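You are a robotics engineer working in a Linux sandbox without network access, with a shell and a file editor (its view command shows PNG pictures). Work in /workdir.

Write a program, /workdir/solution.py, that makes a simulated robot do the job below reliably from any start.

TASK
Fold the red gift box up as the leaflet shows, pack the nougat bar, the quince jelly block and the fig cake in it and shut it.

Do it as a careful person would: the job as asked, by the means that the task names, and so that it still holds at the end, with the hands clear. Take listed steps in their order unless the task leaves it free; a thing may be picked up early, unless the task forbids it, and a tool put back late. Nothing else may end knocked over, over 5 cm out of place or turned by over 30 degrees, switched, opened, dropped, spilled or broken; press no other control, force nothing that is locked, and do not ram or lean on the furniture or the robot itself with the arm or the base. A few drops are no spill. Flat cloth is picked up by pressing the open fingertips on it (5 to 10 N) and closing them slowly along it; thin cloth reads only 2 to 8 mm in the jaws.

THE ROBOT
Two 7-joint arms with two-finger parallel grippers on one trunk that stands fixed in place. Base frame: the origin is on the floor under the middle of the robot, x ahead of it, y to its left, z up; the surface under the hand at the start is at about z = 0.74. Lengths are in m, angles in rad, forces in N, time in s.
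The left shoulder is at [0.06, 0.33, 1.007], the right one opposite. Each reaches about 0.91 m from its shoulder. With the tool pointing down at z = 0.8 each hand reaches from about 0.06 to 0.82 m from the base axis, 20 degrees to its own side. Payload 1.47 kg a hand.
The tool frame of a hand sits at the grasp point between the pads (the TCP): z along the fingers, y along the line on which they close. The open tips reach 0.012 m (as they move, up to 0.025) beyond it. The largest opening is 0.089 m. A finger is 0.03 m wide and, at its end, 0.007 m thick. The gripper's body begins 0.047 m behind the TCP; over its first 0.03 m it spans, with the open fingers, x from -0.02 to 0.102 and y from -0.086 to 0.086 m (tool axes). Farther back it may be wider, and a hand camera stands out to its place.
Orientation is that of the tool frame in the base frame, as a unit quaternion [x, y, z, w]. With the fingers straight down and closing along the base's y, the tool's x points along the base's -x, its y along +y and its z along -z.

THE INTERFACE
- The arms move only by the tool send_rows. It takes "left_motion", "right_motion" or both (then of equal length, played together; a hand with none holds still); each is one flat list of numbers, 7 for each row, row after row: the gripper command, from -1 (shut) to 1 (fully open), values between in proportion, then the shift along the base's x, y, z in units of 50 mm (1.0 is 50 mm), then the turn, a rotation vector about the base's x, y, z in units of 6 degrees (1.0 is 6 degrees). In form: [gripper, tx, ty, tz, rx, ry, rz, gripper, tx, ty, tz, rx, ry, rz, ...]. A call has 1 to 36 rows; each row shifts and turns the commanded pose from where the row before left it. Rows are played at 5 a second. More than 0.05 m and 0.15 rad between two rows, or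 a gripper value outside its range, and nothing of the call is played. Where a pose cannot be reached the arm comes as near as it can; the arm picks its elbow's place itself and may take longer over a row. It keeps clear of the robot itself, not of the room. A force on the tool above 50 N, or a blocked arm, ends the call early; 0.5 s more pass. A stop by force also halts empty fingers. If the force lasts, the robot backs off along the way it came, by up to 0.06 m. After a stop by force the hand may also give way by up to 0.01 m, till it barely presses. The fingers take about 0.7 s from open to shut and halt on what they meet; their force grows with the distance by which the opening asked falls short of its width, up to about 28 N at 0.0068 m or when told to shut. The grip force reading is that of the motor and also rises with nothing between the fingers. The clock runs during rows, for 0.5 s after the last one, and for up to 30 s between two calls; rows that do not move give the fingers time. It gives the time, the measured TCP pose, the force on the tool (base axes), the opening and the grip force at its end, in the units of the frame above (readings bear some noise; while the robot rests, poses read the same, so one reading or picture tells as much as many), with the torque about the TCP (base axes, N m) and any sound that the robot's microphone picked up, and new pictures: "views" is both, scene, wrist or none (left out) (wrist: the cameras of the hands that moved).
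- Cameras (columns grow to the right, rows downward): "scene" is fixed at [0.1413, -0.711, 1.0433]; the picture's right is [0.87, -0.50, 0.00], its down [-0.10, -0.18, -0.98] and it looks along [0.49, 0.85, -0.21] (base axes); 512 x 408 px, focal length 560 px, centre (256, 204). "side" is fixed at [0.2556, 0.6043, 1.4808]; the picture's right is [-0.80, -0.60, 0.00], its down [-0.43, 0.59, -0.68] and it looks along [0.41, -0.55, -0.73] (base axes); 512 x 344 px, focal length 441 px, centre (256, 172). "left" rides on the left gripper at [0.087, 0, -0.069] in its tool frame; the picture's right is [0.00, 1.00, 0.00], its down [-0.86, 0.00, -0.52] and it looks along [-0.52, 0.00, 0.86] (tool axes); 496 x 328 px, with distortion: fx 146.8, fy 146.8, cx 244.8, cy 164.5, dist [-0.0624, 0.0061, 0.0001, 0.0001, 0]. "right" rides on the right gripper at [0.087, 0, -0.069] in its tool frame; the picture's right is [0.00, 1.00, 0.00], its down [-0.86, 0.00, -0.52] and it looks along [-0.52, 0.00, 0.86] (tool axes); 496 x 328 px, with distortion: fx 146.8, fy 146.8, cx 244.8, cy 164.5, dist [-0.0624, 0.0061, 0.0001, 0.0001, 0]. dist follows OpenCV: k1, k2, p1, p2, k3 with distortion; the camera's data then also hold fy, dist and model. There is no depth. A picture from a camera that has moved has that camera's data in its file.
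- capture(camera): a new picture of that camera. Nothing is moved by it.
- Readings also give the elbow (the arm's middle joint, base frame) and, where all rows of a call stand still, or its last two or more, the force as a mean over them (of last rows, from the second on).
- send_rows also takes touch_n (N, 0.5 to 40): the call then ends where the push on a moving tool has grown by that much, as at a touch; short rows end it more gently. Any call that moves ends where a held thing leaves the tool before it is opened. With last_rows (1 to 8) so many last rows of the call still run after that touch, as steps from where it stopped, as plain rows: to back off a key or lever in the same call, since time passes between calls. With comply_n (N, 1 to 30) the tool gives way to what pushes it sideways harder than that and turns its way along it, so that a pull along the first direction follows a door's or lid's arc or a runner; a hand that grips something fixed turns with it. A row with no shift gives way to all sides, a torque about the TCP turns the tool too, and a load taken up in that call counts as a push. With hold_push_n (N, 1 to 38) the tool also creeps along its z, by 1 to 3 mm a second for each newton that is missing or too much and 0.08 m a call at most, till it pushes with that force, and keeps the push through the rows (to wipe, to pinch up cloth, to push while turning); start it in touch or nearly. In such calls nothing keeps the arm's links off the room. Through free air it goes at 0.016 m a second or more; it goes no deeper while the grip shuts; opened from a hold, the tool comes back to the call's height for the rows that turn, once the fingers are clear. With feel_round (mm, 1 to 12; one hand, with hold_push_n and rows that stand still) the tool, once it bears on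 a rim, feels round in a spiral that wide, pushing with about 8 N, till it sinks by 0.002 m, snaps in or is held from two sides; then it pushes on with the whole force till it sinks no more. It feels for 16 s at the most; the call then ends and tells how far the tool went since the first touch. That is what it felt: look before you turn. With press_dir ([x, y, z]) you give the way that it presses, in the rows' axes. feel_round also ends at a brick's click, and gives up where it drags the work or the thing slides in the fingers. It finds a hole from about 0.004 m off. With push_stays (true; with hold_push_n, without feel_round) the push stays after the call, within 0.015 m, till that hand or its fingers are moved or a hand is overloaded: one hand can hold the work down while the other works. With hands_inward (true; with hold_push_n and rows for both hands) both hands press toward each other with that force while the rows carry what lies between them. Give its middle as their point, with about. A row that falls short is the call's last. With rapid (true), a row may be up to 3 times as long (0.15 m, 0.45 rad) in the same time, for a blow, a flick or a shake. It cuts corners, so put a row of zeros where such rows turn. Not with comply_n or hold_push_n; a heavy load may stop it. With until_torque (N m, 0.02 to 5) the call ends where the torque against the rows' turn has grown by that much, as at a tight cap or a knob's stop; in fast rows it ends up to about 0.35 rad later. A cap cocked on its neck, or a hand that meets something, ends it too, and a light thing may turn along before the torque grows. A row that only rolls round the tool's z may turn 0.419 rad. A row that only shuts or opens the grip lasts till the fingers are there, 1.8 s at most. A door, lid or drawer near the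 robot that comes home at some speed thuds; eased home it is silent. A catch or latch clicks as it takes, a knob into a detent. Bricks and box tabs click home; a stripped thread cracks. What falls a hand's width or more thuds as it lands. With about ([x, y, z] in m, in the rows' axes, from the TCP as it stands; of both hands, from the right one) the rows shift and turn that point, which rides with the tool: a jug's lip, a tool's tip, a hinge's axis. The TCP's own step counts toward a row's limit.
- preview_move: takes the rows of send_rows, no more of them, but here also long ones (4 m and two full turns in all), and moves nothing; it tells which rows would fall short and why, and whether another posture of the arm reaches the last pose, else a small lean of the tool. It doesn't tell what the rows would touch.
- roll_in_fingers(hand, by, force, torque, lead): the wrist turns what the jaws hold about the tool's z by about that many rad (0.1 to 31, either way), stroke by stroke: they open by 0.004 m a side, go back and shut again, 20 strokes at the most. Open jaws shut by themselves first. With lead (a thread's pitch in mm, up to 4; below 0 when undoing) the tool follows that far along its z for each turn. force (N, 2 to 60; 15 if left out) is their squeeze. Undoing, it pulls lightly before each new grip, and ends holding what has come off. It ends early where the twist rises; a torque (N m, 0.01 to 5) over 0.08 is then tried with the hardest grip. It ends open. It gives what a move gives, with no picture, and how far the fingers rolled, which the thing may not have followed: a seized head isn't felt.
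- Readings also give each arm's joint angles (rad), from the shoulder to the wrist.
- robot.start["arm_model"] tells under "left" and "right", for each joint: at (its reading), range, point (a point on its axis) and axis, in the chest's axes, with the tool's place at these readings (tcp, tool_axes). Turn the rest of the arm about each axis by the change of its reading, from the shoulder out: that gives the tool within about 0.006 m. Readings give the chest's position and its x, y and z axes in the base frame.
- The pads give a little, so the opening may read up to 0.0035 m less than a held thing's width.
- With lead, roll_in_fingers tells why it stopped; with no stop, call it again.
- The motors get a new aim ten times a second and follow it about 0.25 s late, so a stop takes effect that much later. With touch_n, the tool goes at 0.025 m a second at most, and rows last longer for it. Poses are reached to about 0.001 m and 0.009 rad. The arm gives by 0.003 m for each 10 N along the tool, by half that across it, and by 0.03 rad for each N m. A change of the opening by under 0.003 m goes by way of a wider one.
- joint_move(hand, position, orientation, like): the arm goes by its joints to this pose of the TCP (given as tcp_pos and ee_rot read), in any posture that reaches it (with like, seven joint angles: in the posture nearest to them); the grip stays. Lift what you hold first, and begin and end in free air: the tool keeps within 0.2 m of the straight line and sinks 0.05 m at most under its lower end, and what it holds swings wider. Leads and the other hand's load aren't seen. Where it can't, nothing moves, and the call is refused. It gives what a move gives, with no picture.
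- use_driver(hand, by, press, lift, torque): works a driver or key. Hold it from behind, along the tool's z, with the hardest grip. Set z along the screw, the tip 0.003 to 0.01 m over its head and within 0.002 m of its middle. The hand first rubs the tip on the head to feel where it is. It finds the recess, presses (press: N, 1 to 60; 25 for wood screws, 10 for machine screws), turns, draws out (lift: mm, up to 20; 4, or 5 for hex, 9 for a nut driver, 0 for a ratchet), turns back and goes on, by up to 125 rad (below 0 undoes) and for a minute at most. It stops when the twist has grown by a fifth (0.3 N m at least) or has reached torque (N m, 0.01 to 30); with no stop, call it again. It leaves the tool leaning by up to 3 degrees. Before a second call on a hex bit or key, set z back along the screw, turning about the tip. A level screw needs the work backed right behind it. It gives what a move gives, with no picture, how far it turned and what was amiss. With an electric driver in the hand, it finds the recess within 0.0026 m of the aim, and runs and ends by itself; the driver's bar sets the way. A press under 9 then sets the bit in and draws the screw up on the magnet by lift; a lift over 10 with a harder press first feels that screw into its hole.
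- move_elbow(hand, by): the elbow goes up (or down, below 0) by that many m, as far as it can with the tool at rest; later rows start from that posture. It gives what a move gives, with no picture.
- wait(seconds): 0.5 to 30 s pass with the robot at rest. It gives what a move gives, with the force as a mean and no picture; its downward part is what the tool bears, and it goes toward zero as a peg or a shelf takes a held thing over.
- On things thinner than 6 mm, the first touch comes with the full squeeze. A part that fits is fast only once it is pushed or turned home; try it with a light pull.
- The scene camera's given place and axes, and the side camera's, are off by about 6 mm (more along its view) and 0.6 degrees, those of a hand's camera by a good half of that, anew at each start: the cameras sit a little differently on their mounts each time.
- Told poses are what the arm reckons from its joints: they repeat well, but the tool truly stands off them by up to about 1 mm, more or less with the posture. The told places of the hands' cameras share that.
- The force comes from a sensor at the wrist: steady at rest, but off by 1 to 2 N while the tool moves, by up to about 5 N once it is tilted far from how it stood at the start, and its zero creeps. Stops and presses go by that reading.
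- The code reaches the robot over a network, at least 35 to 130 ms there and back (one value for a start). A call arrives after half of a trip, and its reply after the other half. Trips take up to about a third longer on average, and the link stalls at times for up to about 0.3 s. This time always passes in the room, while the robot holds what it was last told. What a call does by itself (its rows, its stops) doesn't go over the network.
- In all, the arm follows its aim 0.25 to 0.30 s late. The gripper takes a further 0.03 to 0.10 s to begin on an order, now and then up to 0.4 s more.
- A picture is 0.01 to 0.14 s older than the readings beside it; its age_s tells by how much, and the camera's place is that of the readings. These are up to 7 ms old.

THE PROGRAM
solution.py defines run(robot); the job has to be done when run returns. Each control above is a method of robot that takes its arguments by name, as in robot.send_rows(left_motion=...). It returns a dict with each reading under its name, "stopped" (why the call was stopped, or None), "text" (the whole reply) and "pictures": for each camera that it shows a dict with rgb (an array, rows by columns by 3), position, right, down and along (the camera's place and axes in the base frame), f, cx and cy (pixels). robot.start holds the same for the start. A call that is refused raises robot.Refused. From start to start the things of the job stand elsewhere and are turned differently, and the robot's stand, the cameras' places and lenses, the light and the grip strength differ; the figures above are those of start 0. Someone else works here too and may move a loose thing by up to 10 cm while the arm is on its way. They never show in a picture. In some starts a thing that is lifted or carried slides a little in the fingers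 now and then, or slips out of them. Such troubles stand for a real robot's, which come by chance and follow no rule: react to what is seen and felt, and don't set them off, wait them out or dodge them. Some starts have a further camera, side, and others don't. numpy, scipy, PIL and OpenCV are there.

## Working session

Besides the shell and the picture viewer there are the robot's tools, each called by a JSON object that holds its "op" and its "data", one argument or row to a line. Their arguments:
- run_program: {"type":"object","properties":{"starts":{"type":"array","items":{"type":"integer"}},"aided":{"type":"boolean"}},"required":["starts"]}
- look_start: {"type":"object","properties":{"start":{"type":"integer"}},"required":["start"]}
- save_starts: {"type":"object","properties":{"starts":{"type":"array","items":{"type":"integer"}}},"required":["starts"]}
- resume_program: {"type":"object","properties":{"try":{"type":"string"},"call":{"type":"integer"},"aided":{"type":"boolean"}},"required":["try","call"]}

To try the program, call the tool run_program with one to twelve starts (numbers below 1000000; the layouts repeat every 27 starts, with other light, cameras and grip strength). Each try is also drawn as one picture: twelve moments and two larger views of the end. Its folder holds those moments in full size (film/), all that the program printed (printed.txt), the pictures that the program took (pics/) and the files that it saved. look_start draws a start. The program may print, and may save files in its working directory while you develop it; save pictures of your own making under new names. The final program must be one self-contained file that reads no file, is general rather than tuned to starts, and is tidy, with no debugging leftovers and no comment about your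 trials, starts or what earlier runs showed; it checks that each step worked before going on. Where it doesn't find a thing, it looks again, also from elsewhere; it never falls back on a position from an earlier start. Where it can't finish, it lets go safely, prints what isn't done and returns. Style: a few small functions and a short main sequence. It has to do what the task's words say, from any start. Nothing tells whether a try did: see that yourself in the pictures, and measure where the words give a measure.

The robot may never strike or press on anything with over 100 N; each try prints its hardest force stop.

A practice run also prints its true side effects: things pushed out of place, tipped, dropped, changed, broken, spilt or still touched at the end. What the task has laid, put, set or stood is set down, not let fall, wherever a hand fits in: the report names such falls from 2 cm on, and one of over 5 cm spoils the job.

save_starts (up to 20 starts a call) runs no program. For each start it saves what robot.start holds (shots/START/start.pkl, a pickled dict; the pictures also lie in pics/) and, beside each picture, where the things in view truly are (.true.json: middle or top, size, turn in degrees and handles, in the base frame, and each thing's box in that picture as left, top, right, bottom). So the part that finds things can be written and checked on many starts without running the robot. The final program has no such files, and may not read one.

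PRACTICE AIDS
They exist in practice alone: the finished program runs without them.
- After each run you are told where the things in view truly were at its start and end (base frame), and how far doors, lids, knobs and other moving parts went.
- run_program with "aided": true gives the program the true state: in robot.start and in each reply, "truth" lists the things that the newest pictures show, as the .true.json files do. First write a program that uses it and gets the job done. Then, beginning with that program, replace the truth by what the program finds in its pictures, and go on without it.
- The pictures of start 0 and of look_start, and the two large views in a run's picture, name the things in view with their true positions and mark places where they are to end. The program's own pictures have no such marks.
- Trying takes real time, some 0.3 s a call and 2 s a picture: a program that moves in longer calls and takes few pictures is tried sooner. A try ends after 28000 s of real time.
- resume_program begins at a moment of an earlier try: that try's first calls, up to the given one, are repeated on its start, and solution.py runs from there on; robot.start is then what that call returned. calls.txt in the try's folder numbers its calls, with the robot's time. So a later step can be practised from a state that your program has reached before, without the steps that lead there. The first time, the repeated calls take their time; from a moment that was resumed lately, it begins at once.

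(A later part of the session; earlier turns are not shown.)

View /workdir/view/m_scene.png

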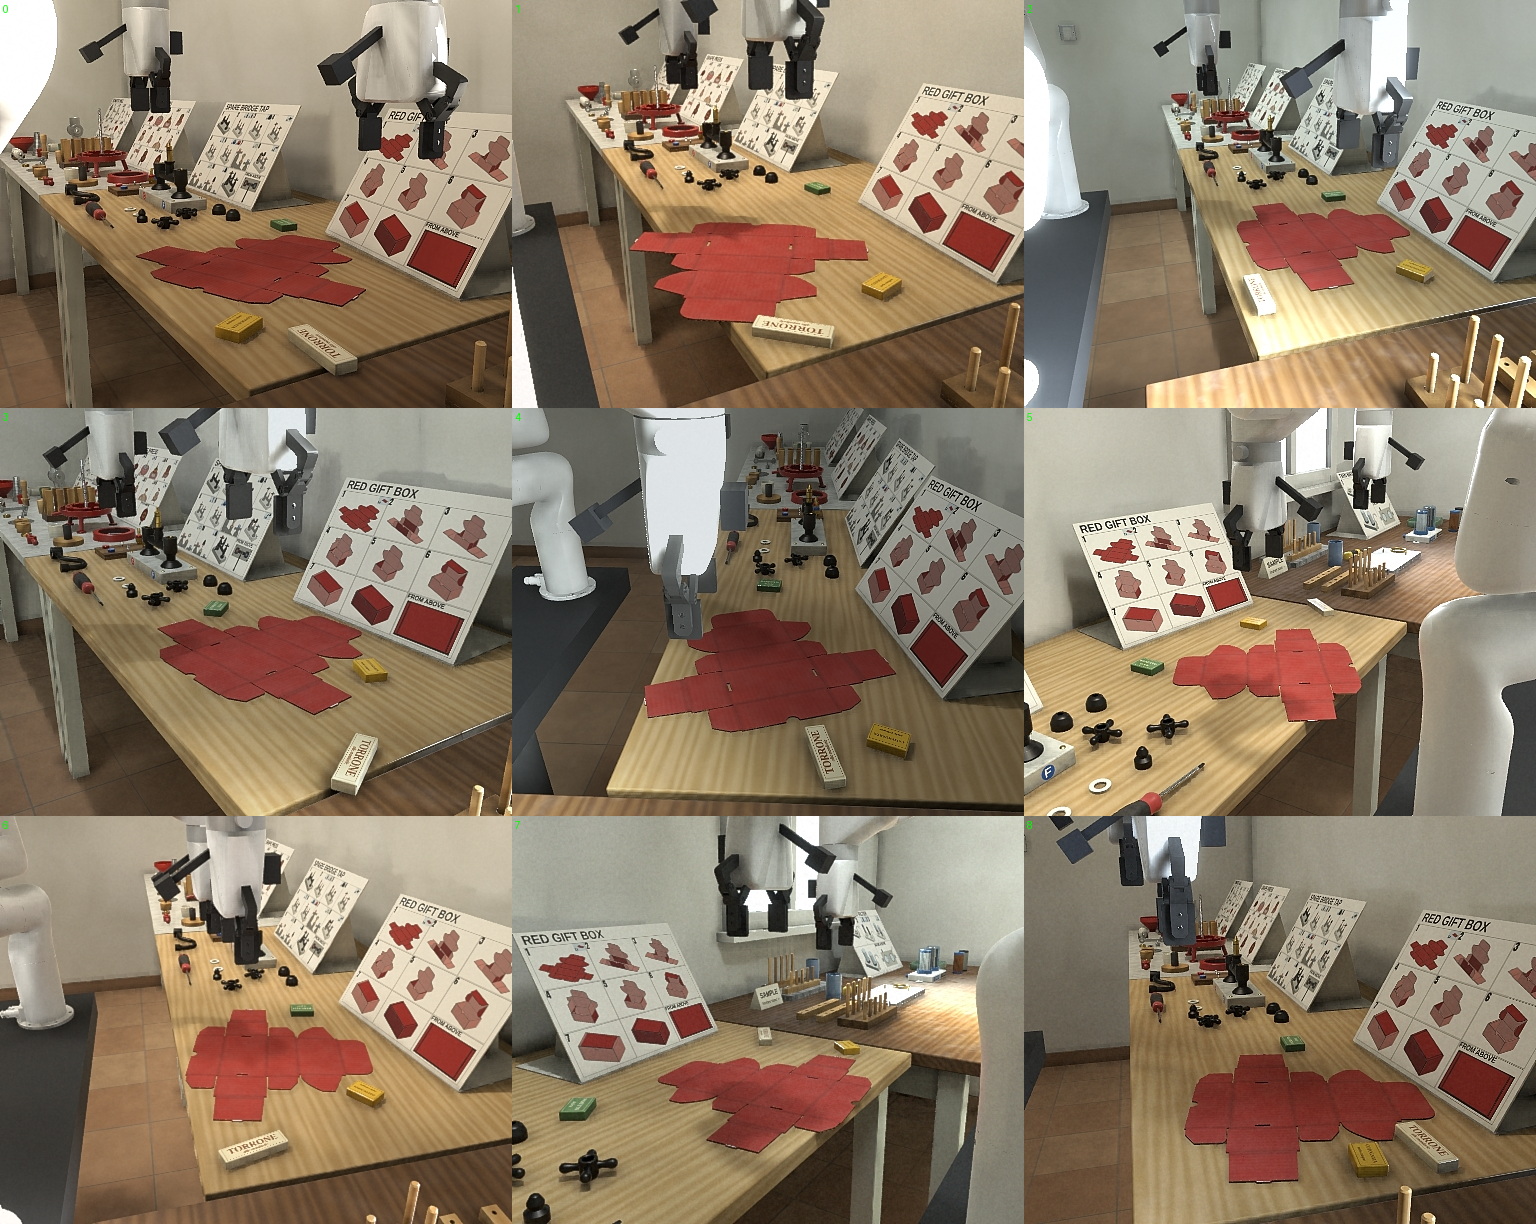

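View /workdir/view/m_left.png

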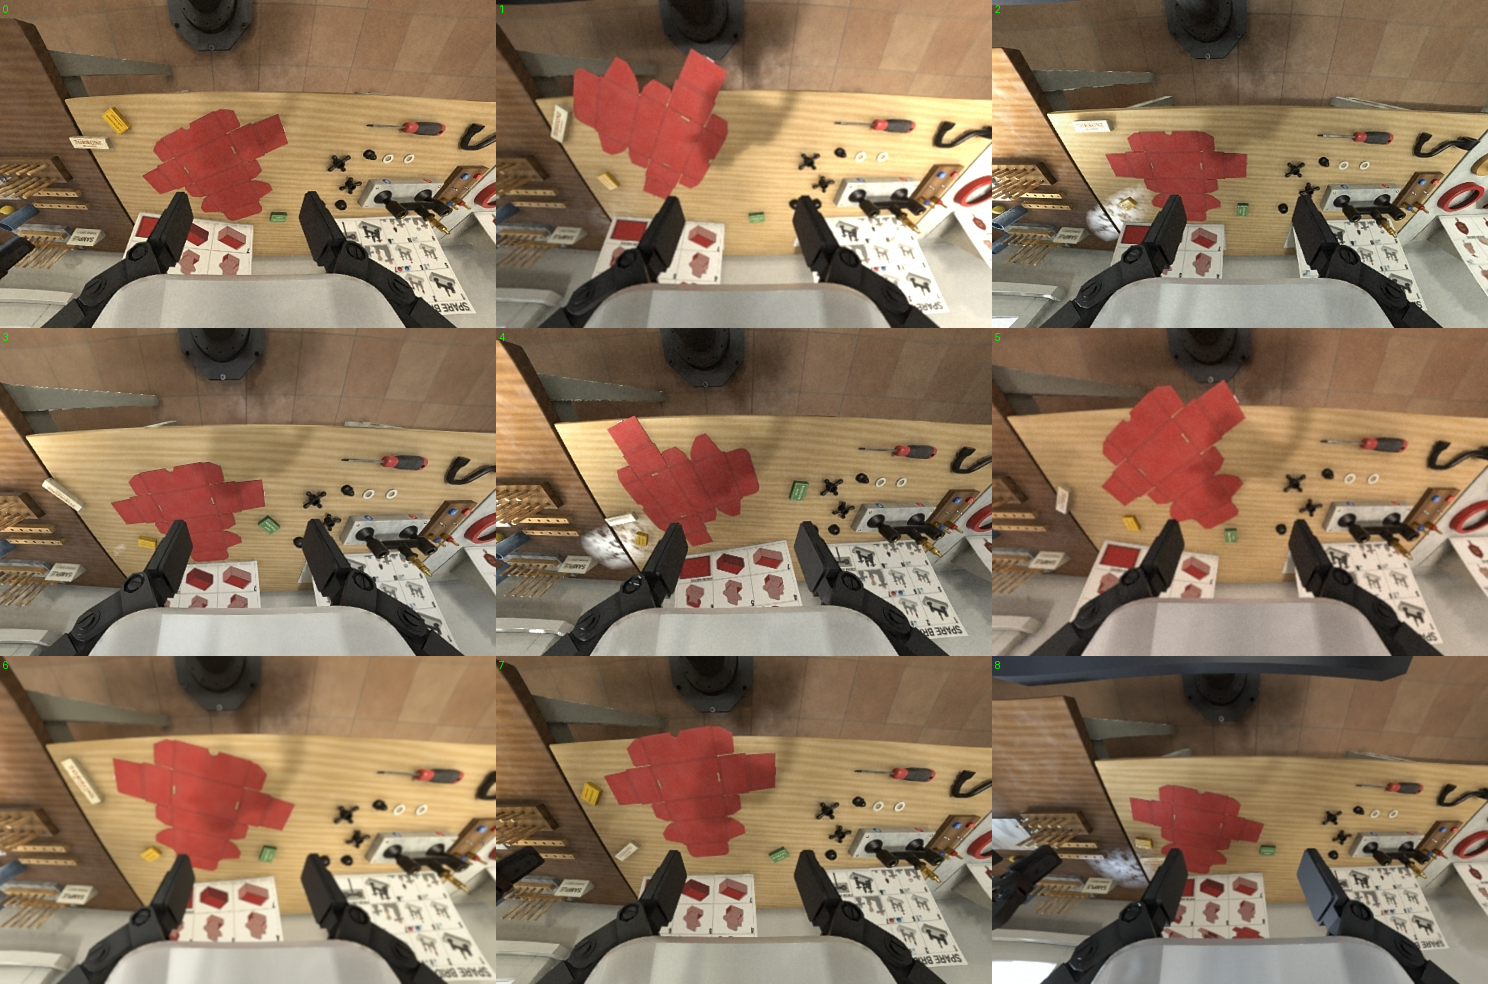

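View /workdir/view/m_side.png

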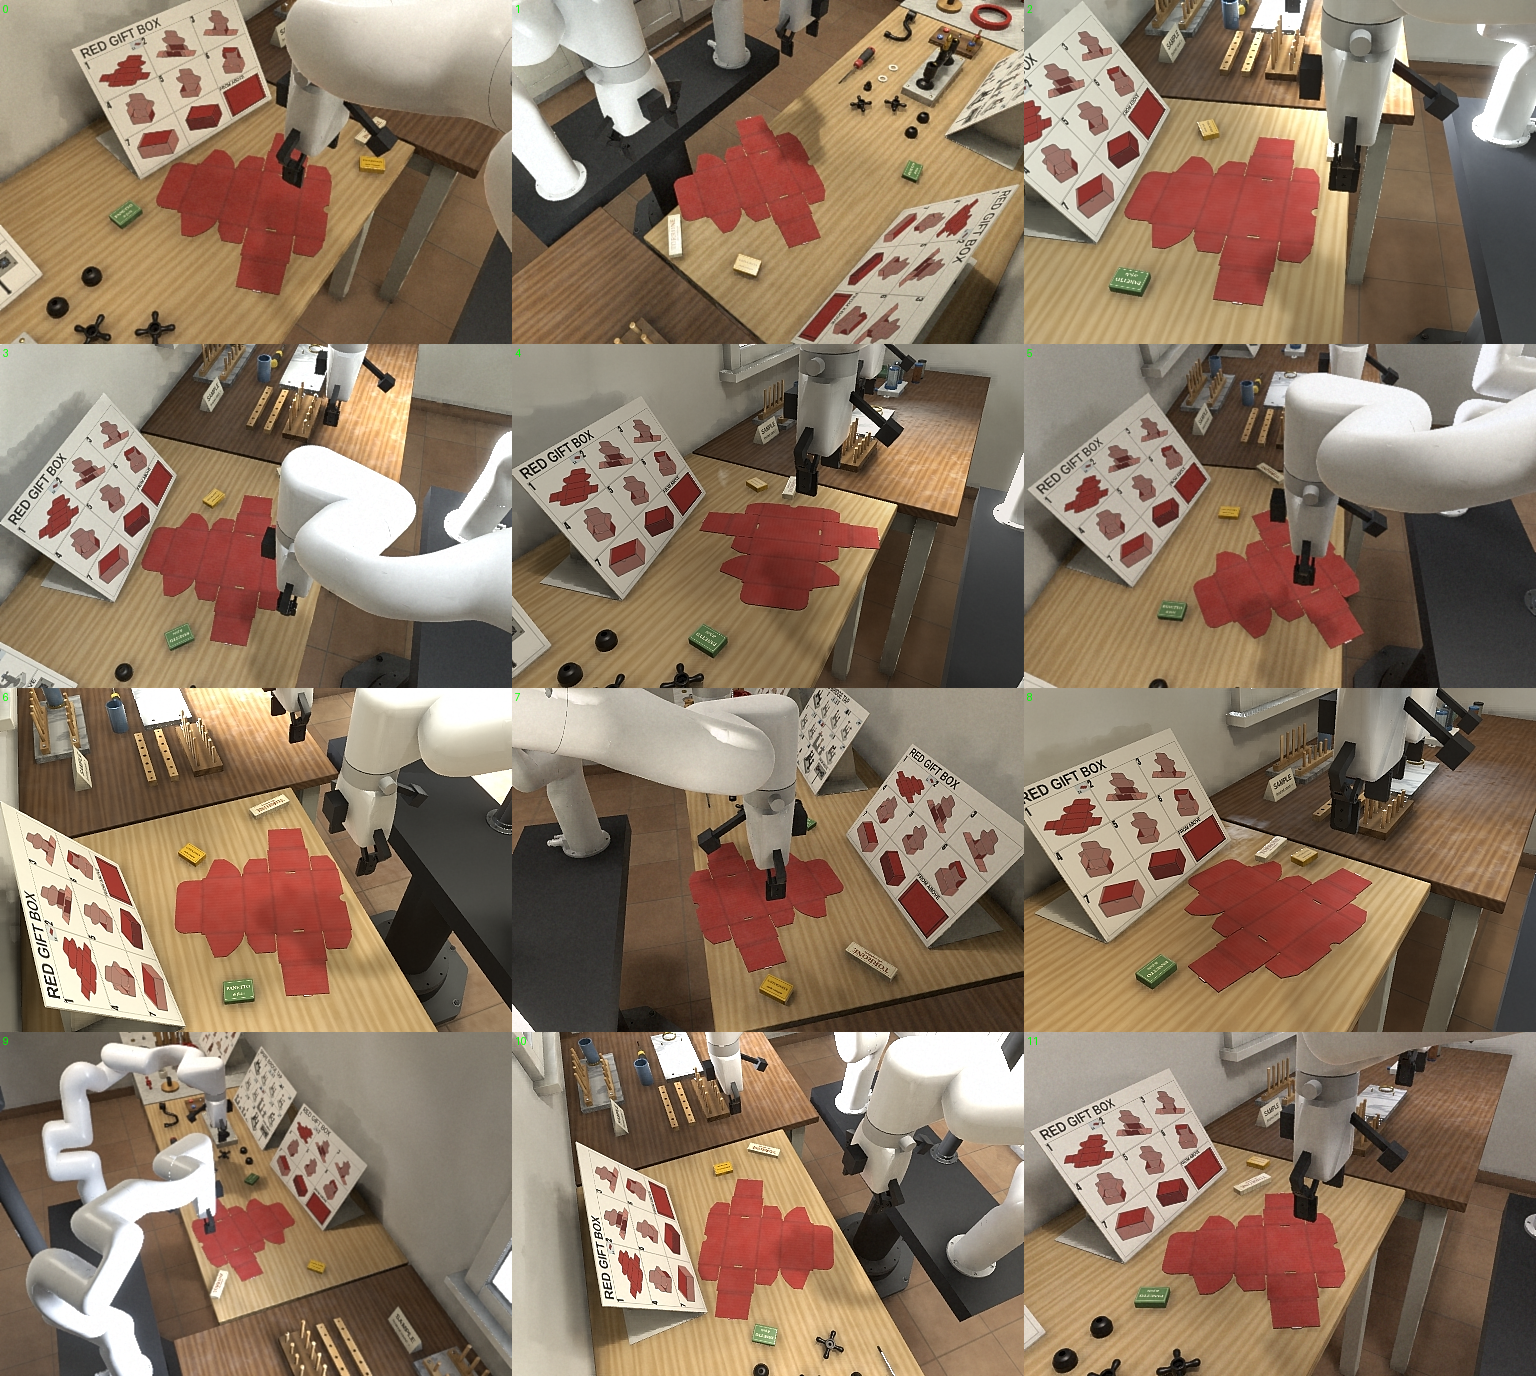

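```bash
cd /workdir; cat > tools/geom.py <<'E'
import json,glob,numpy as np,collections
acc=collections.defaultdict(list)
ex={}
for s in range(27):
    th={}
    for f in glob.glob(f'shots/{s}/pics/*.true.json'):
        for t in json.load(open(f))['things']: th.setdefault(t['name'],t)
    b=th['red gift box']; c=np.array(b['centre']); a=np.radians(b['yaw'])
    R=np.array([[np.cos(a),-np.sin(a),0],[np.sin(a),np.cos(a),0],[0,0,1]])
    for n,t in th.items():
        if n.startswith('red gift box '):
            ex[n]=t
            for k in ['centre','pivot','top']:
                if k in t: acc[n,k].append(R.T@(np.array(t[k])-c))
            if 'axis' in t: acc[n,'axis'].append(R.T@np.array(t['axis'])/1000)
            for i,h in enumerate(t.get('handles',[])): acc[n,f'h{i}'].append(R.T@(np.array(h)-c))
for (n,k),v in sorted(acc.items()):
    v=np.array(v)*1000; print(f"{n[13:]:20s}{k:8s}",np.round(v.mean(0),1),np.round(v.std(0),1),len(v), ex[n].get('shut_open') if k=='axis' else '')
E
python3 tools/geom.py
python3 -c "
import pickle,cv2
d=pickle.load(open('shots/8/start.pkl','rb'))
im=d['pictures']['scene']['rgb'][80:320,320:512]
a=cv2.resize(im,None,fx=4,fy=4,interpolation=cv2.INTER_CUBIC)
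cv2.imwrite('view/a.png',a[...,::-1])
"
```

```text
back wall           axis     [1. 0. 0.] [0. 0. 0.] 12 [90.0, 0.0]
back wall           centre   [ 0.2 78.2  0. ] [0.5 0.4 0. ] 12 
back wall           pivot    [ 0.1 46.4  0. ] [0.5 0.4 0. ] 12 
front wall          axis     [-1. -0.  0.] [0. 0. 0.] 19 [90.0, 0.0]
front wall          centre   [  0.1 -77.6   0. ] [0.5 0.4 0. ] 19 
front wall          pivot    [ -0.1 -46.6   0. ] [0.4 0.4 0. ] 19 
inside              top      [-0.  4.  2.] [0.4 0.4 0. ] 27 
left back ear       axis     [-0.  1.  0.] [0. 0. 0.] 18 [90.0, 0.0]
left back ear       centre   [-100.1   76.2    0. ] [0.6 0.6 0. ] 18 
left back ear       h0       [-114.4   72.6    0. ] [0.6 0.6 0. ] 18 
left back ear       pivot    [-79.9  78.6   0. ] [0.6 0.5 0. ] 18 
left front ear      axis     [-0.  1.  0.] [0. 0. 0.] 24 [90.0, 0.0]
left front ear      centre   [-100.   -76.5    0. ] [0.5 0.6 0. ] 24 
left front ear      h0       [-114.2  -72.8    0. ] [0.5 0.7 0. ] 24 
left front ear      pivot    [-79.8 -78.8   0. ] [0.5 0.6 0. ] 24 
left inner wall     axis     [-0.  1.  0.] [0. 0. 0.] 24 [90.0, 0.0]
left inner wall     centre   [-183.8   -0.3    0. ] [0.5 1.  0. ] 24 
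left inner wall     h0       [-2.072e+02 -2.000e-01  0.000e+00] [0.3 1.  0. ] 24 
left inner wall     pivot    [-153.1   -0.2    0. ] [0.3 0.9 0. ] 24 
left lid wing       axis     [-0.  1.  0.] [0. 0. 0.] 11 [90.0, 0.0]
left lid wing       centre   [-94.8 153.6   0. ] [0.9 0.8 0. ] 11 
left lid wing       h0       [-118.   161.9    0. ] [0.9 0.6 0. ] 11 
left lid wing       pivot    [-72.1 152.7   0. ] [1.  0.5 0. ] 11 
left outer wall     axis     [-0.  1.  0.] [0. 0. 0.] 23 [90.0, 0.0]
left outer wall     centre   [-115.    -0.2    0. ] [0.3 0.7 0. ] 23 
left outer wall     pivot    [-83.3  -0.1   0. ] [0.4 0.6 0. ] 23 
left wall top       axis     [-0.  1.  0.] [0. 0. 0.] 24 [90.0, 0.0]
left wall top       centre   [-149.8   -0.3    0. ] [0.4 0.8 0. ] 24 
left wall top       pivot    [-146.2   -0.2    0. ] [0.4 0.8 0. ] 24 
lid                 axis     [1. 0. 0.] [0. 0. 0.] 7 [90.0, 0.0]
lid                 centre   [ -0.2 154.5   0. ] [0.8 0.4 0. ] 7 
lid                 pivot    [  0.  109.4   0. ] [0.8 0.3 0. ] 7 
right back ear      axis     [ 0. -1.  0.] [0. 0. 0.] 7 [90.0, 0.0]
right back ear      centre   [100.   76.2   0. ] [0.3 0.7 0. ] 7 
right back ear      h0       [114.4  72.7   0. ] [0.3 0.5 0. ] 7 
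right back ear      pivot    [79.9 78.8  0. ] [0.3 0.7 0. ] 7 
right front ear     axis     [ 0. -1.  0.] [0. 0. 0.] 21 [90.0, 0.0]
right front ear     centre   [100.2 -76.4   0. ] [0.6 0.6 0. ] 21 
right front ear     h0       [114.4 -72.8   0. ] [0.5 0.7 0. ] 21 
right front ear     pivot    [ 80. -79.   0.] [0.5 0.5 0. ] 21 
right inner wall    axis     [ 0. -1.  0.] [0. 0. 0.] 17 [90.0, 0.0]
right inner wall    centre   [183.9  -0.    0. ] [0.4 1.1 0. ] 17 
right inner wall    h0       [207.1   0.    0. ] [0.4 1.3 0. ] 17 
right inner wall    pivot    [153.1  -0.    0. ] [0.4 0.9 0. ] 17 
right lid wing      axis     [ 0. -1.  0.] [0. 0. 0.] 2 [90.0, 0.0]
right lid wing      centre   [ 94.4 153.7   0. ] [0.2 0.2 0. ] 2 
right lid wing      h0       [117.6 161.8   0. ] [0.1 0.2 0. ] 2 
right lid wing      pivot    [ 71.7 152.6   0. ] [0.4 0.2 0. ] 2 
right outer wall    axis     [-0. -1.  0.] [0. 0. 0.] 12 [90.0, 0.0]
right outer wall    centre   [ 1.15e+02 -1.00e-01  0.00e+00] [0.4 0.6 0. ] 12 
right outer wall    pivot    [83.4 -0.2  0. ] [0.4 0.6 0. ] 12 
right wall top      axis     [ 0. -1.  0.] [0. 0. 0.] 16 [90.0, 0.0]
right wall top      centre   [149.9  -0.4   0. ] [0.2 0.7 0. ] 16 
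right wall top      pivot    [146.4  -0.4   0. ] [0.4 0.7 0. ] 16 
tuck flap           axis     [1. 0. 0.] [0. 0. 0.] 3 [90.0, 0.0]
tuck flap           centre   [ -0.3 227.2   0. ] [1.2 0.3 0. ] 3 
tuck flap           h0       [ -0.3 247.2   0. ] [1.1 0.3 0. ] 3 
tuck flap           pivot    [ -0.6 198.9   0. ] [1.  0.3 0. ] 3 
```

View /workdir/view/a.png

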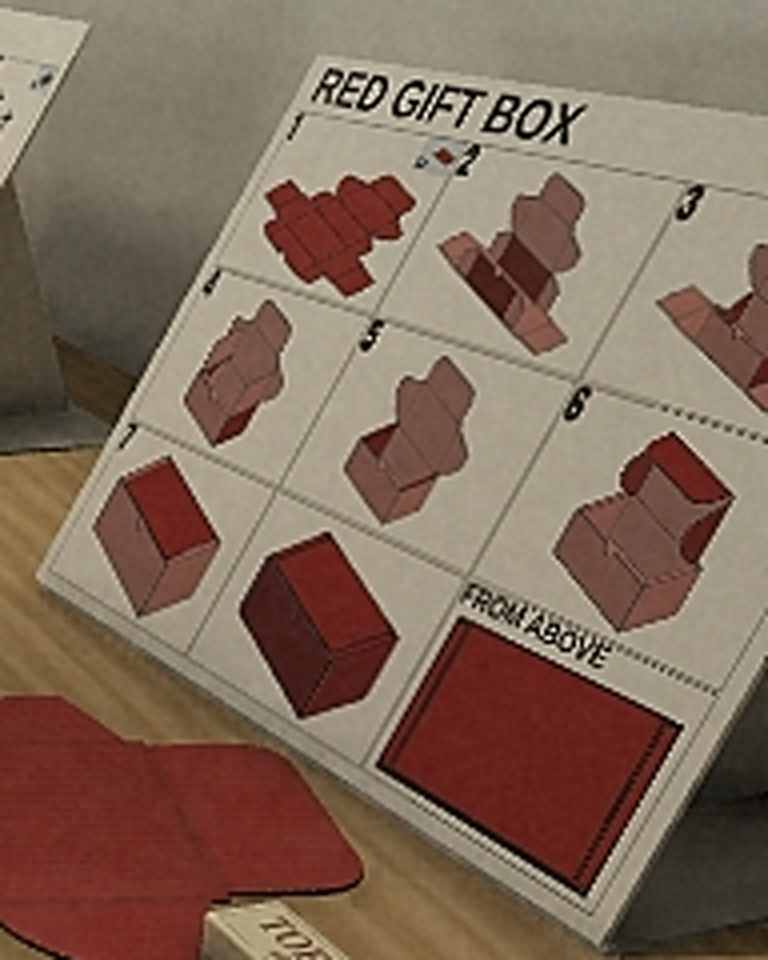

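```bash
cd /workdir; cat > solution.py <<'E'
import os, pickle, time, numpy as np
from scipy.spatial.transform import Rotation as Rot
def run(robot):
    print(os.getcwd(), os.listdir('.'), [m for m in dir(robot) if not m.startswith('_')])
    st = robot.start
    print([t['name'] for t in st['truth']] if isinstance(st['truth'], list) else st['truth'].keys())
    def go(r, hand, p, R=None, g=1, **kw):
        p0 = np.array(r[hand+'_tcp_pos']); R0 = Rot.from_quat(r[hand+'_ee_rot'])
        d = np.array(p)-p0; w = ((R or R0)*R0.inv()).as_rotvec()
        n = int(max(3, np.ceil(np.linalg.norm(d)/0.03), np.ceil(np.linalg.norm(w)/0.12)))
        rows = [g, *(d/n/0.05), *(w/n/np.radians(6))]*n
        t=time.time()
        r = robot.send_rows(**{hand+'_motion': [float(x) for x in rows]}, **kw)
        print('---', hand, p, time.time()-t); print(r['text'])
        return r
    D = Rot.from_quat([0,1,0,0])
    r = go(st, 'right', [0.45,-0.35,1.0], D)
    r = go(r, 'left', [0.55,0.0,0.88], D, views='both')
    print(list(r.keys()))
    r = go(r, 'left', [0.55,0.0,0.80], D, g=-1, views='both')
    r = go(r, 'left', [0.55,0.0,0.775], D, g=-1)
    r = go(r, 'left', [0.55,0.0,0.755], D, g=-1, touch_n=3, views='both')
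    r = robot.send_rows(left_motion=[-1,0,0,0,0,0,0]*3, hold_push_n=10, push_stays=True); print(r['text'])
    r = robot.wait(seconds=1); print(r['text'])
    r = robot.send_rows(left_motion=[-1,0,0,0.2,0,0,0]); print(r['text'])
    r = robot.wait(seconds=1); print(r['text'])
    print(r.get('truth'))
    r = robot.capture(camera='scene'); print(r['text']); print(r.get('truth'))
    pickle.dump(1, open('test.pkl','wb'))
E
```

```text
(no output)
```

{"op": "run_program", "data": {
  "starts": [2],
  "aided": true
}}

```text
start 2: the program ran to its end; ended at 13 s after 10 calls; force stops 0; side effects: none; picture: runs/003_start2/film.png
truly, at the start (base frame, m): red gift box middle [0.569, -0.012, 0.741], turned -90.0 degrees; nougat bar middle [0.437, -0.216, 0.748], turned 90.0 degrees; red gift box inside top [0.573, -0.012, 0.743], turned -90.0 degrees; quince jelly block middle [0.728, -0.229, 0.748], turned 119.0 degrees; fig cake middle [0.751, 0.193, 0.748], turned -3.0 degrees; long peg middle [0.619, -0.5, 0.798], turned 90.0 degrees; short peg middle [0.571, -0.5, 0.778], turned 90.0 degrees; long peg middle [0.619, -0.536, 0.798], turned 90.0 degrees; short peg middle [0.571, -0.536, 0.778], turned 90.0 degrees; red gift box right inner wall middle [0.568, -0.196, 0.741], turned to -0.0 degrees (shut 90.0, open 0.0); long peg middle [0.619, -0.572, 0.798], turned 90.0 degrees; red gift box left front ear middle [0.493, 0.088, 0.741], turned to -0.0 degrees (shut 90.0, open 0.0); short peg middle [0.571, -0.572, 0.778], turned 90.0 degrees; red gift box right wall top middle [0.568, -0.162, 0.741], turned to -0.0 degrees (shut 90.0, open 0.0); red gift box left inner wall middle [0.569, 0.172, 0.741], turned to -0.0 degrees (shut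 90.0, open 0.0); red gift box left wall top middle [0.569, 0.138, 0.741], turned to -0.0 degrees (shut 90.0, open 0.0)
truly, at the end (base frame, m): red gift box middle [0.57, -0.013, 0.741], turned -90.0 degrees; nougat bar middle [0.437, -0.216, 0.748], turned 90.0 degrees; red gift box inside top [0.574, -0.013, 0.743], turned -90.0 degrees; quince jelly block middle [0.728, -0.229, 0.748], turned 119.0 degrees; fig cake middle [0.751, 0.193, 0.748], turned -3.0 degrees; red gift box front wall middle [0.492, -0.012, 0.742], turned to 0.0 degrees (shut 90.0, open 0.0); red gift box back wall middle [0.648, -0.013, 0.741], turned to 0.0 degrees (shut 90.0, open 0.0); red gift box left front ear middle [0.493, 0.088, 0.742], turned to 0.0 degrees (shut 90.0, open 0.0); red gift box left outer wall middle [0.57, 0.102, 0.742], turned to 0.0 degrees (shut 90.0, open 0.0); red gift box right front ear middle [0.493, -0.113, 0.742], turned to 0.0 degrees (shut 90.0, open 0.0); red gift box right outer wall middle [0.569, -0.128, 0.742], turned to 0.0 degrees (shut 90.0, open 0.0); red gift box left back ear middle [0.646, 0.087, 0.742], turned to 0.0 degrees (shut 90.0, open 0.0); red gift box left wall top middle [0.57, 0.137, 0.742], turned to -0.0 degrees (shut 90.0, open 0.0); red gift box right back ear middle [0.646, -0.113, 0.742], turned to 0.0 degrees (shut 90.0, open 0.0); red gift box right wall top middle [0.569, -0.162, 0.742], turned to -0.0 degrees (shut 90.0, open 0.0); red gift box left inner wall middle [0.57, 0.171, 0.742], turned to -0.0 degrees (shut 90.0, open 0.0)
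truly, parts that move: red gift box right inner wall turns from 90 (shut) to 0 (open) degrees: -0 at the start, -0 to -0 on the way, -0 at the end; red gift box left front ear turns from 90 (shut) to 0 (open) degrees: -0 at the start, -0 to -0 on the way, 0 at the end; red gift box right wall top turns from 90 (shut) to 0 (open) degrees: -0 at the start, -0 to -0 on the way, -0 at the end; red gift box left inner wall turns from 90 (shut) to 0 (open) degrees: -0 at the start, -0 to -0 on the way, -0 at the end; red gift box left wall top turns from 90 (shut) to 0 (open) degrees: -0 at the start, -0 to -0 on the way, -0 at the end; red gift box front wall turns from 90 (shut) to 0 (open) degrees: 0 at the start, 0 to 0 on the way, 0 at the end; red gift box back wall turns from 90 (shut) to 0 (open) degrees: -0 at the start, -0 to -0 on the way, 0 at the end; red gift box left outer wall turns from 90 (shut) to 0 (open) degrees: -0 at the start, -0 to -0 on the way, 0 at the end
entre': [0.728, -0.229, 0.748], 'size': [0.056, 0.038, 0.016], 'yaw': 119.0, 'tilt': 0, 'foot_top_z': [0.74, 0.756]}, {'name': 'fig cake', 'centre': [0.751, 0.193, 0.748], 'size': [0.056, 0.04, 0.016], 'yaw': -3.0, 'tilt': 0, 'foot_top_z': [0.74, 0.756]}, {'name': 'red gift box front wall', 'centre': [0.492, -0.012, 0.742], 'moves': 'turns', 'axis': [0.0, 1.0, 0.0], 'pivot': [0.523, -0.013, 0.742], 'now': 0.0, 'shut_open': [90.0, 0.0]}, {'name': 'red gift box back wall', 'centre': [0.648, -0.013, 0.741], 'moves': 'turns', 'axis': [0.0, -1.0, 0.0], 'pivot': [0.616, -0.013, 0.741], 'now': 0.0, 'shut_open': [90.0, 0.0]}, {'name': 'red gift box left front ear', 'centre': [0.493, 0.088, 0.742], 'handles': [[0.497, 0.102, 0.742]], 'moves': 'turns', 'axis': [1.0, 0.0, 0.0], 'pivot': [0.491, 0.067, 0.742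], 'now': 0.0, 'shut_open': [90.0, 0.0]}, {'name': 'red gift box left outer wall', 'centre': [0.57, 0.102, 0.742], 'moves': 'turns', 'axis': [1.0, 0.0, 0.0], 'pivot': [0.57, 0.071, 0.741], 'now': 0.0, 'shut_open': [90.0, 0.0]}, {'name': 'red gift box right front ear', 'centre': [0.493, -0.113, 0.742], 'handles': [[0.497, -0.127, 0.742]], 'moves': 'turns', 'axis': [-1.0, 0.0, 0.0], 'pivot': [0.491, -0.092, 0.742], 'now': 0.0, 'shut_open': [90.0, 0.0]}, {'name': 'red gift box right outer wall', 'centre': [0.569, -0.128, 0.742], 'moves': 'turns', 'axis': [-1.0, 0.0, 0.0], 'pivot': [0.57, -0.096, 0.741], 'now': 0.0, 'shut_open': [90.0, 0.0]}, {'name': 'red gift box left back ear', 'centre': [0.646, 0.087, 0.742], 'handles': [[0.643, 0.102, 0.742]], 'moves': 'turns', 'axis': [1.0, 0.0, 0.0], 'pivot': [0.649, 0.067, 0.741], 'now': 0.0, 'shut_open': [90.0, 0.0]}, {'name': 'red gift box left wall top', 'centre': [0.57, 0.137, 0.742], 'moves': 'turns', 'axis': [1.0, 0.0, 0.0], 'pivot': [0.57, 0.134, 0.742], 'now': -0.0, 'shut_open': [90.0, 0.0]}, {'name': 'red gift box right back ear', 'centre': [0.646, -0.113, 0.742], 'handles': [[0.642, -0.127, 0.742]], 'moves': 'turns', 'axis': [-1.0, 0.0, 0.0], 'pivot': [0.648, -0.093, 0.741], 'now': 0.0, 'shut_open': [90.0, 0.0]}, {'name': 'red gift box right wall top', 'centre': [0.569, -0.162, 0.742], 'moves': 'turns', 'axis': [-1.0, 0.0, 0.0], 'pivot': [0.569, -0.159, 0.742], 'now': -0.0, 'shut_open': [90.0, 0.0]}, {'name': 'red gift box left inner wall', 'centre': [0.57, 0.171, 0.742], 'handles': [[0.57, 0.195, 0.742]], 'moves': 'turns', 'axis': [1.0, 0.0, 0.0], 'pivot': [0.57, 0.14, 0.742], 'now': -0.0, 'shut_open': [90.0, 0.0]}]
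```

```bash
cd /workdir; ls -R runs/003_start2 | head -60; cat runs/003_start2/calls.txt | cut -c1-200; cut -c1-330 runs/003_start2/printed.txt | grep -v '^right\|^chest' 
```

```text
runs/003_start2:
calls.txt
film
film.png
pics
printed.txt
solution.py
test.pkl

runs/003_start2/film:
00_0s.png
01_4s.png
02_4s.png
03_5s.png
04_5s.png
05_8s.png
06_8s.png
07_13s.png
08_13s.png
09_13s.png
10_13s.png
11_13s.png

runs/003_start2/pics:
000_left.json
000_left.png
000_right.json
000_right.png
000_scene.json
000_scene.png
000_side.json
000_side.png
002_left.json
002_left.png
002_scene.json
002_scene.png
003_left.json
003_left.png
003_scene.json
003_scene.png
005_left.json
005_left.png
005_scene.json
005_scene.png
011_scene.json
011_scene.png
1 1.4 s send_rows
2 4.1 s send_rows
3 5.3 s send_rows
4 6.6 s send_rows
5 7.8 s send_rows
6 9.1 s send_rows
7 10.7 s wait
8 11.5 s send_rows
9 13.2 s wait
10 13.3 s capture
/workdir/runs/003_start2 ['.link', 'solution.py', 'printed.txt', 'pics'] ['Refused', 'start']
['red gift box', 'nougat bar', 'red gift box inside', 'quince jelly block', 'fig cake', 'long peg', 'short peg', 'long peg', 'short peg', 'red gift box right inner wall', 'long peg', 'red gift box left front ear', 'short peg', 'red gift box right wall top', 'red gift box left inner wall', 'red gift box left wall top']
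--- right [0.45, -0.35, 1.0] 1.6636552810668945
t: 1.4
left_tcp_pos: [0.4278, 0.1767, 1.0467]
left_ee_rot: [0.0, 1.0, 0.0, 0.0]
left_wrist_force: [0.2, -0.1, 0.0]
left_ft_torque: [0.02, 0.03, 0.0]
left_finger_gap: 0.0889
left_grasp_force: 0.0
left_joint angles: [0.688, -0.283, -0.257, 2.094, -0.073, 1.325, -2.681]
left_elbow: [0.0428, 0.361, 1.3031]
--- left [0.55, 0.0, 0.88] 4.63528299331665
t: 4.1
left_tcp_pos: [0.5495, -0.0006, 0.88]
left_ee_rot: [-0.001, 1.0, 0.001, -0.001]
left_wrist_force: [0.2, -0.1, 0.4]
left_ft_torque: [0.01, 0.03, 0.01]
left_finger_gap: 0.0889
left_grasp_force: 0.2
left_joint angles: [0.723, 0.49, -0.155, 1.641, 0.086, 1.019, -2.601]
left_elbow: [0.203, 0.2151, 1.2411]
left joints allow a turn about the tool's z of: [0.524, -6.109]
['stopped', 'text', 't', 'left_tcp_pos', 'left_ee_rot', 'left_wrist_force', 'left_ft_torque', 'left_finger_gap', 'left_grasp_force', 'left_joint angles', 'left_elbow', 'right_tcp_pos', 'right_ee_rot', 'right_wrist_force', 'right_ft_torque', 'right_finger_gap', 'right_grasp_force', 'right_joint angles', 'right_elbow', "left joint
--- left [0.55, 0.0, 0.8] 2.7389159202575684
t: 5.3
left_tcp_pos: [0.5503, -0.0002, 0.8005]
left_ee_rot: [0.0, 1.0, 0.0, 0.003]
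left_wrist_force: [0.0, -0.2, 0.6]
left_ft_torque: [0.02, 0.0, 0.01]
left_finger_gap: 0.0
left_grasp_force: 22.8
left_joint angles: [0.728, 0.604, -0.157, 1.709, 0.117, 0.834, -2.621]
left_elbow: [0.2219, 0.1971, 1.2189]
left joints allow a turn about the tool's z of: [1.047, -6.283]
--- left [0.55, 0.0, 0.775] 1.5879871845245361
t: 6.6
left_tcp_pos: [0.5505, 0.0005, 0.7741]
left_ee_rot: [0.0, 1.0, -0.002, -0.003]
left_wrist_force: [0.4, -0.3, 0.3]
left_ft_torque: [0.04, 0.04, 0.0]
left_finger_gap: 0.0
left_grasp_force: 23.1
left_joint angles: [0.709, 0.654, -0.14, 1.707, 0.129, 0.792, -2.634]
left_elbow: [0.231, 0.1932, 1.2078]
left joints allow a turn about the tool's z of: [1.047, -6.283]
--- left [0.55, 0.0, 0.755] 3.6128246784210205
t: 7.8
left_tcp_pos: [0.5494, 0.001, 0.7673]
left_ee_rot: [-0.001, 1.0, 0.0, -0.002]
left_wrist_force: [-0.2, 0.5, 1.3]
left_ft_torque: [0.02, -0.01, 0.0]
left_finger_gap: 0.0
left_grasp_force: 22.1
left_joint angles: [0.709, 0.663, -0.136, 1.714, 0.124, 0.777, -2.628]
left_elbow: [0.233, 0.191, 1.2058]
left joints allow a turn about the tool's z of: [1.047, -6.283]
stopped in row 3 (left hand): the force on the tool changed by as much as was asked; the commanded pose now lies on the row's line, as far along as the tool got
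t: 9.1
left_tcp_pos: [0.5507, 0.0, 0.767]
left_ee_rot: [-0.001, 1.0, -0.001, -0.001]
left_wrist_force: [-3.2, 2.5, 10.2]
left_mean force: [-2.39, 1.8, 7.81]
left_still pressing with: 10
left_ft_torque: [0.09, 0.06, -0.01]
left_finger_gap: 0.0
left_grasp_force: 22.0
left_joint angles: [0.707, 0.667, -0.134, 1.709, 0.124, 0.775, -2.627]
left_elbow: [0.2341, 0.191, 1.2049]
left joints allow a turn about the tool's z of: [1.047, -6.283]
t: 10.7
left_tcp_pos: [0.5507, -0.0001, 0.767]
left_ee_rot: [-0.001, 1.0, -0.001, -0.001]
left_wrist_force: [-3.1, 2.4, 10.2]
left_mean force: [-3.2, 2.45, 10.18]
left_still pressing with: 10
left_ft_torque: [0.08, 0.08, 0.01]
left_finger_gap: 0.0
left_grasp_force: 21.8
left_joint angles: [0.707, 0.668, -0.134, 1.709, 0.124, 0.775, -2.627]
left_elbow: [0.2341, 0.191, 1.2049]
t: 11.5
left_tcp_pos: [0.5494, -0.0001, 0.7711]
left_ee_rot: [-0.001, 1.0, -0.001, -0.002]
left_wrist_force: [0.2, -0.2, 0.1]
left_ft_torque: [0.03, 0.02, 0.0]
left_finger_gap: 0.0
left_grasp_force: 22.6
left_joint angles: [0.707, 0.658, -0.133, 1.71, 0.12, 0.784, -2.625]
left_elbow: [0.232, 0.192, 1.2068]
left joints allow a turn about the tool's z of: [1.047, -6.283]
t: 13.2
left_tcp_pos: [0.5496, -0.0, 0.7712]
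left_ee_rot: [-0.001, 1.0, -0.001, -0.002]
left_wrist_force: [0.2, -0.2, 0.3]
left_mean force: [0.15, -0.2, 0.15]
left_ft_torque: [0.03, 0.02, 0.0]
left_finger_gap: 0.0
left_grasp_force: 23.0
left_joint angles: [0.707, 0.658, -0.133, 1.71, 0.12, 0.785, -2.625]
left_elbow: [0.232, 0.192, 1.2068]
[{'name': 'red gift box', 'centre': [0.57, -0.013, 0.741], 'size': [0.166, 0.093, 0.003], 'yaw': -90.0, 'tilt': 0, 'foot_top_z': [0.74, 0.743]}, {'name': 'nougat bar', 'centre': [0.437, -0.216, 0.748], 'size': [0.105, 0.03, 0.016], 'yaw': 90.0, 'tilt': 0, 'foot_top_z': [0.74, 0.756]}, {'name': 'red gift box inside', 'top': [0.57
taken
[{'name': 'red gift box', 'centre': [0.57, -0.013, 0.741], 'size': [0.166, 0.093, 0.003], 'yaw': -90.0, 'tilt': 0, 'foot_top_z': [0.74, 0.743]}, {'name': 'nougat bar', 'centre': [0.437, -0.216, 0.748], 'size': [0.105, 0.03, 0.016], 'yaw': 90.0, 'tilt': 0, 'foot_top_z': [0.74, 0.756]}, {'name': 'red gift box inside', 'top': [0.57
```

View /workdir/runs/003_start2/film.png

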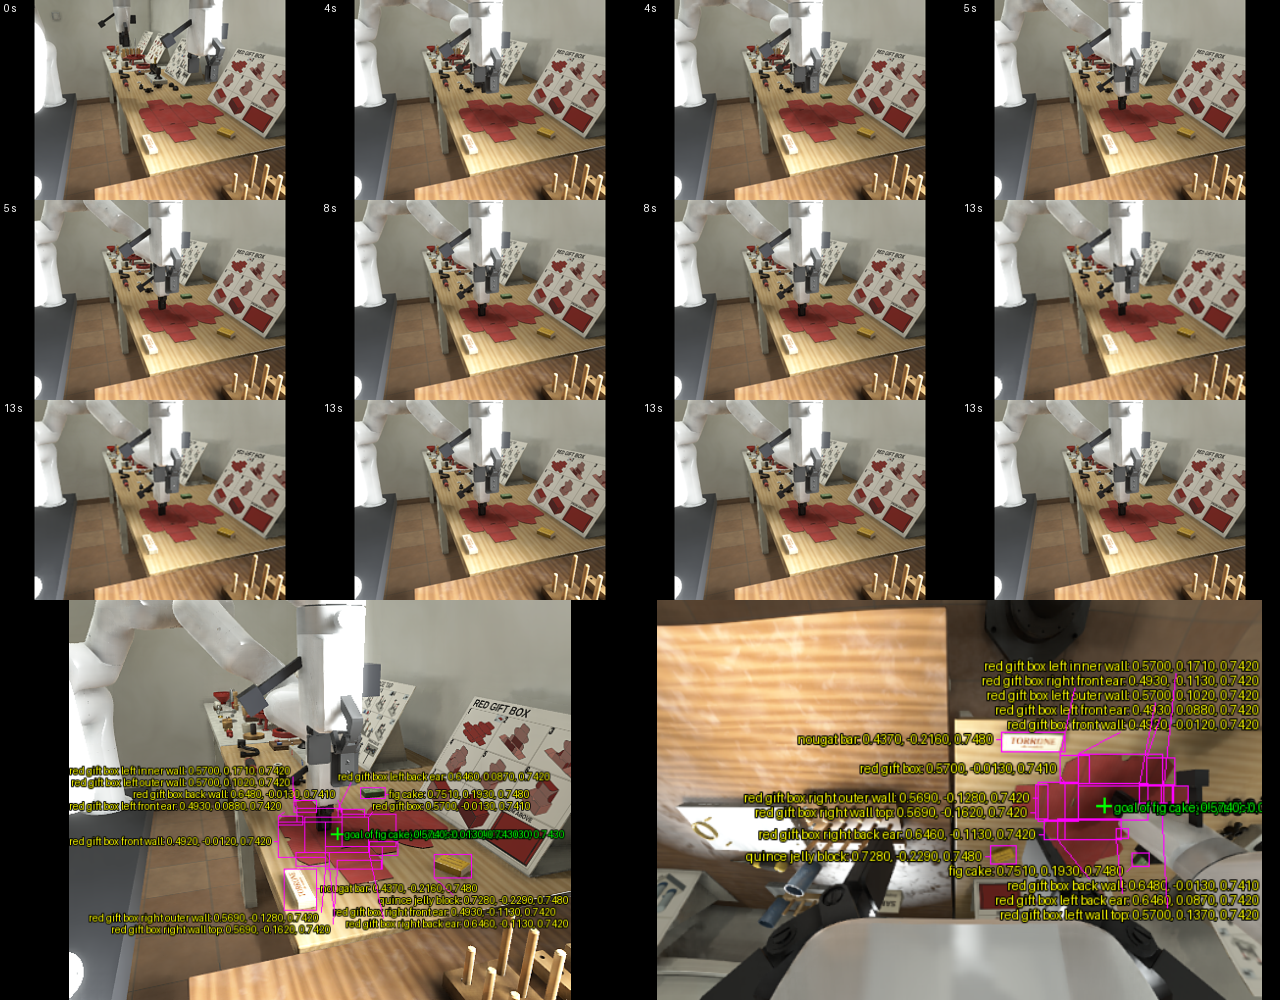

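```bash
cd /workdir; cat > tools/cam.py <<'E'
import json,numpy as np,cv2
def load(path):
    c=json.load(open(path+'.json')); c['rgb']=cv2.imread(path+'.png')[...,::-1].copy(); return c
def project(c,P):
    d=np.asarray(P,float)-np.array(c['position'])
    z=d@np.array(c['along']); x=d@np.array(c['right'])/z; y=d@np.array(c['down'])/z
    if c.get('dist') is not None:
        k1,k2,p1,p2,k3=c['dist']; r2=x*x+y*y; g=1+k1*r2+k2*r2*r2+k3*r2**3
        x,y=x*g+2*p1*x*y+p2*(r2+2*x*x),y*g+p1*(r2+2*y*y)+2*p2*x*y
    return np.stack([c['f']*x+c['cx'],c.get('fy',c['f'])*y+c['cy']],-1),z
def rect(c,cx,cy,yaw,z=0.743,x0=-.24,x1=.24,y0=-.14,y1=.28,s=2500):
    xs=np.arange(x0,x1,1/s); ys=np.arange(y1,y0,-1/s); X,Y=np.meshgrid(xs,ys)
    a=np.radians(yaw)
    P=np.stack([cx+X*np.cos(a)-Y*np.sin(a),cy+X*np.sin(a)+Y*np.cos(a),X*0+z],-1)
    uv,zz=project(c,P); uv[zz<0]=-10
    return cv2.remap(c['rgb'],uv[...,0].astype('f4'),uv[...,1].astype('f4'),cv2.INTER_CUBIC)
E
python3 -c "
import sys; sys.path.insert(0,'tools')
from cam import *
a=[load('runs/003_start2/pics/'+n) for n in ['002_left','003_left','005_left']]
M=np.vstack([np.hstack([a[0]['rgb'],a[1]['rgb']]),np.hstack([a[2]['rgb'],load('runs/003_start2/pics/005_scene')['rgb'][:328,:496]])])
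cv2.imwrite('view/a.png',cv2.resize(M,None,fx=1.5,fy=1.5,interpolation=cv2.INTER_CUBIC)[...,::-1])
c=load('shots/2/pics/000_side')
cv2.imwrite('view/b.png',rect(c,.569,-.012,-90)[...,::-1])
"
```

```text
(no output)
```

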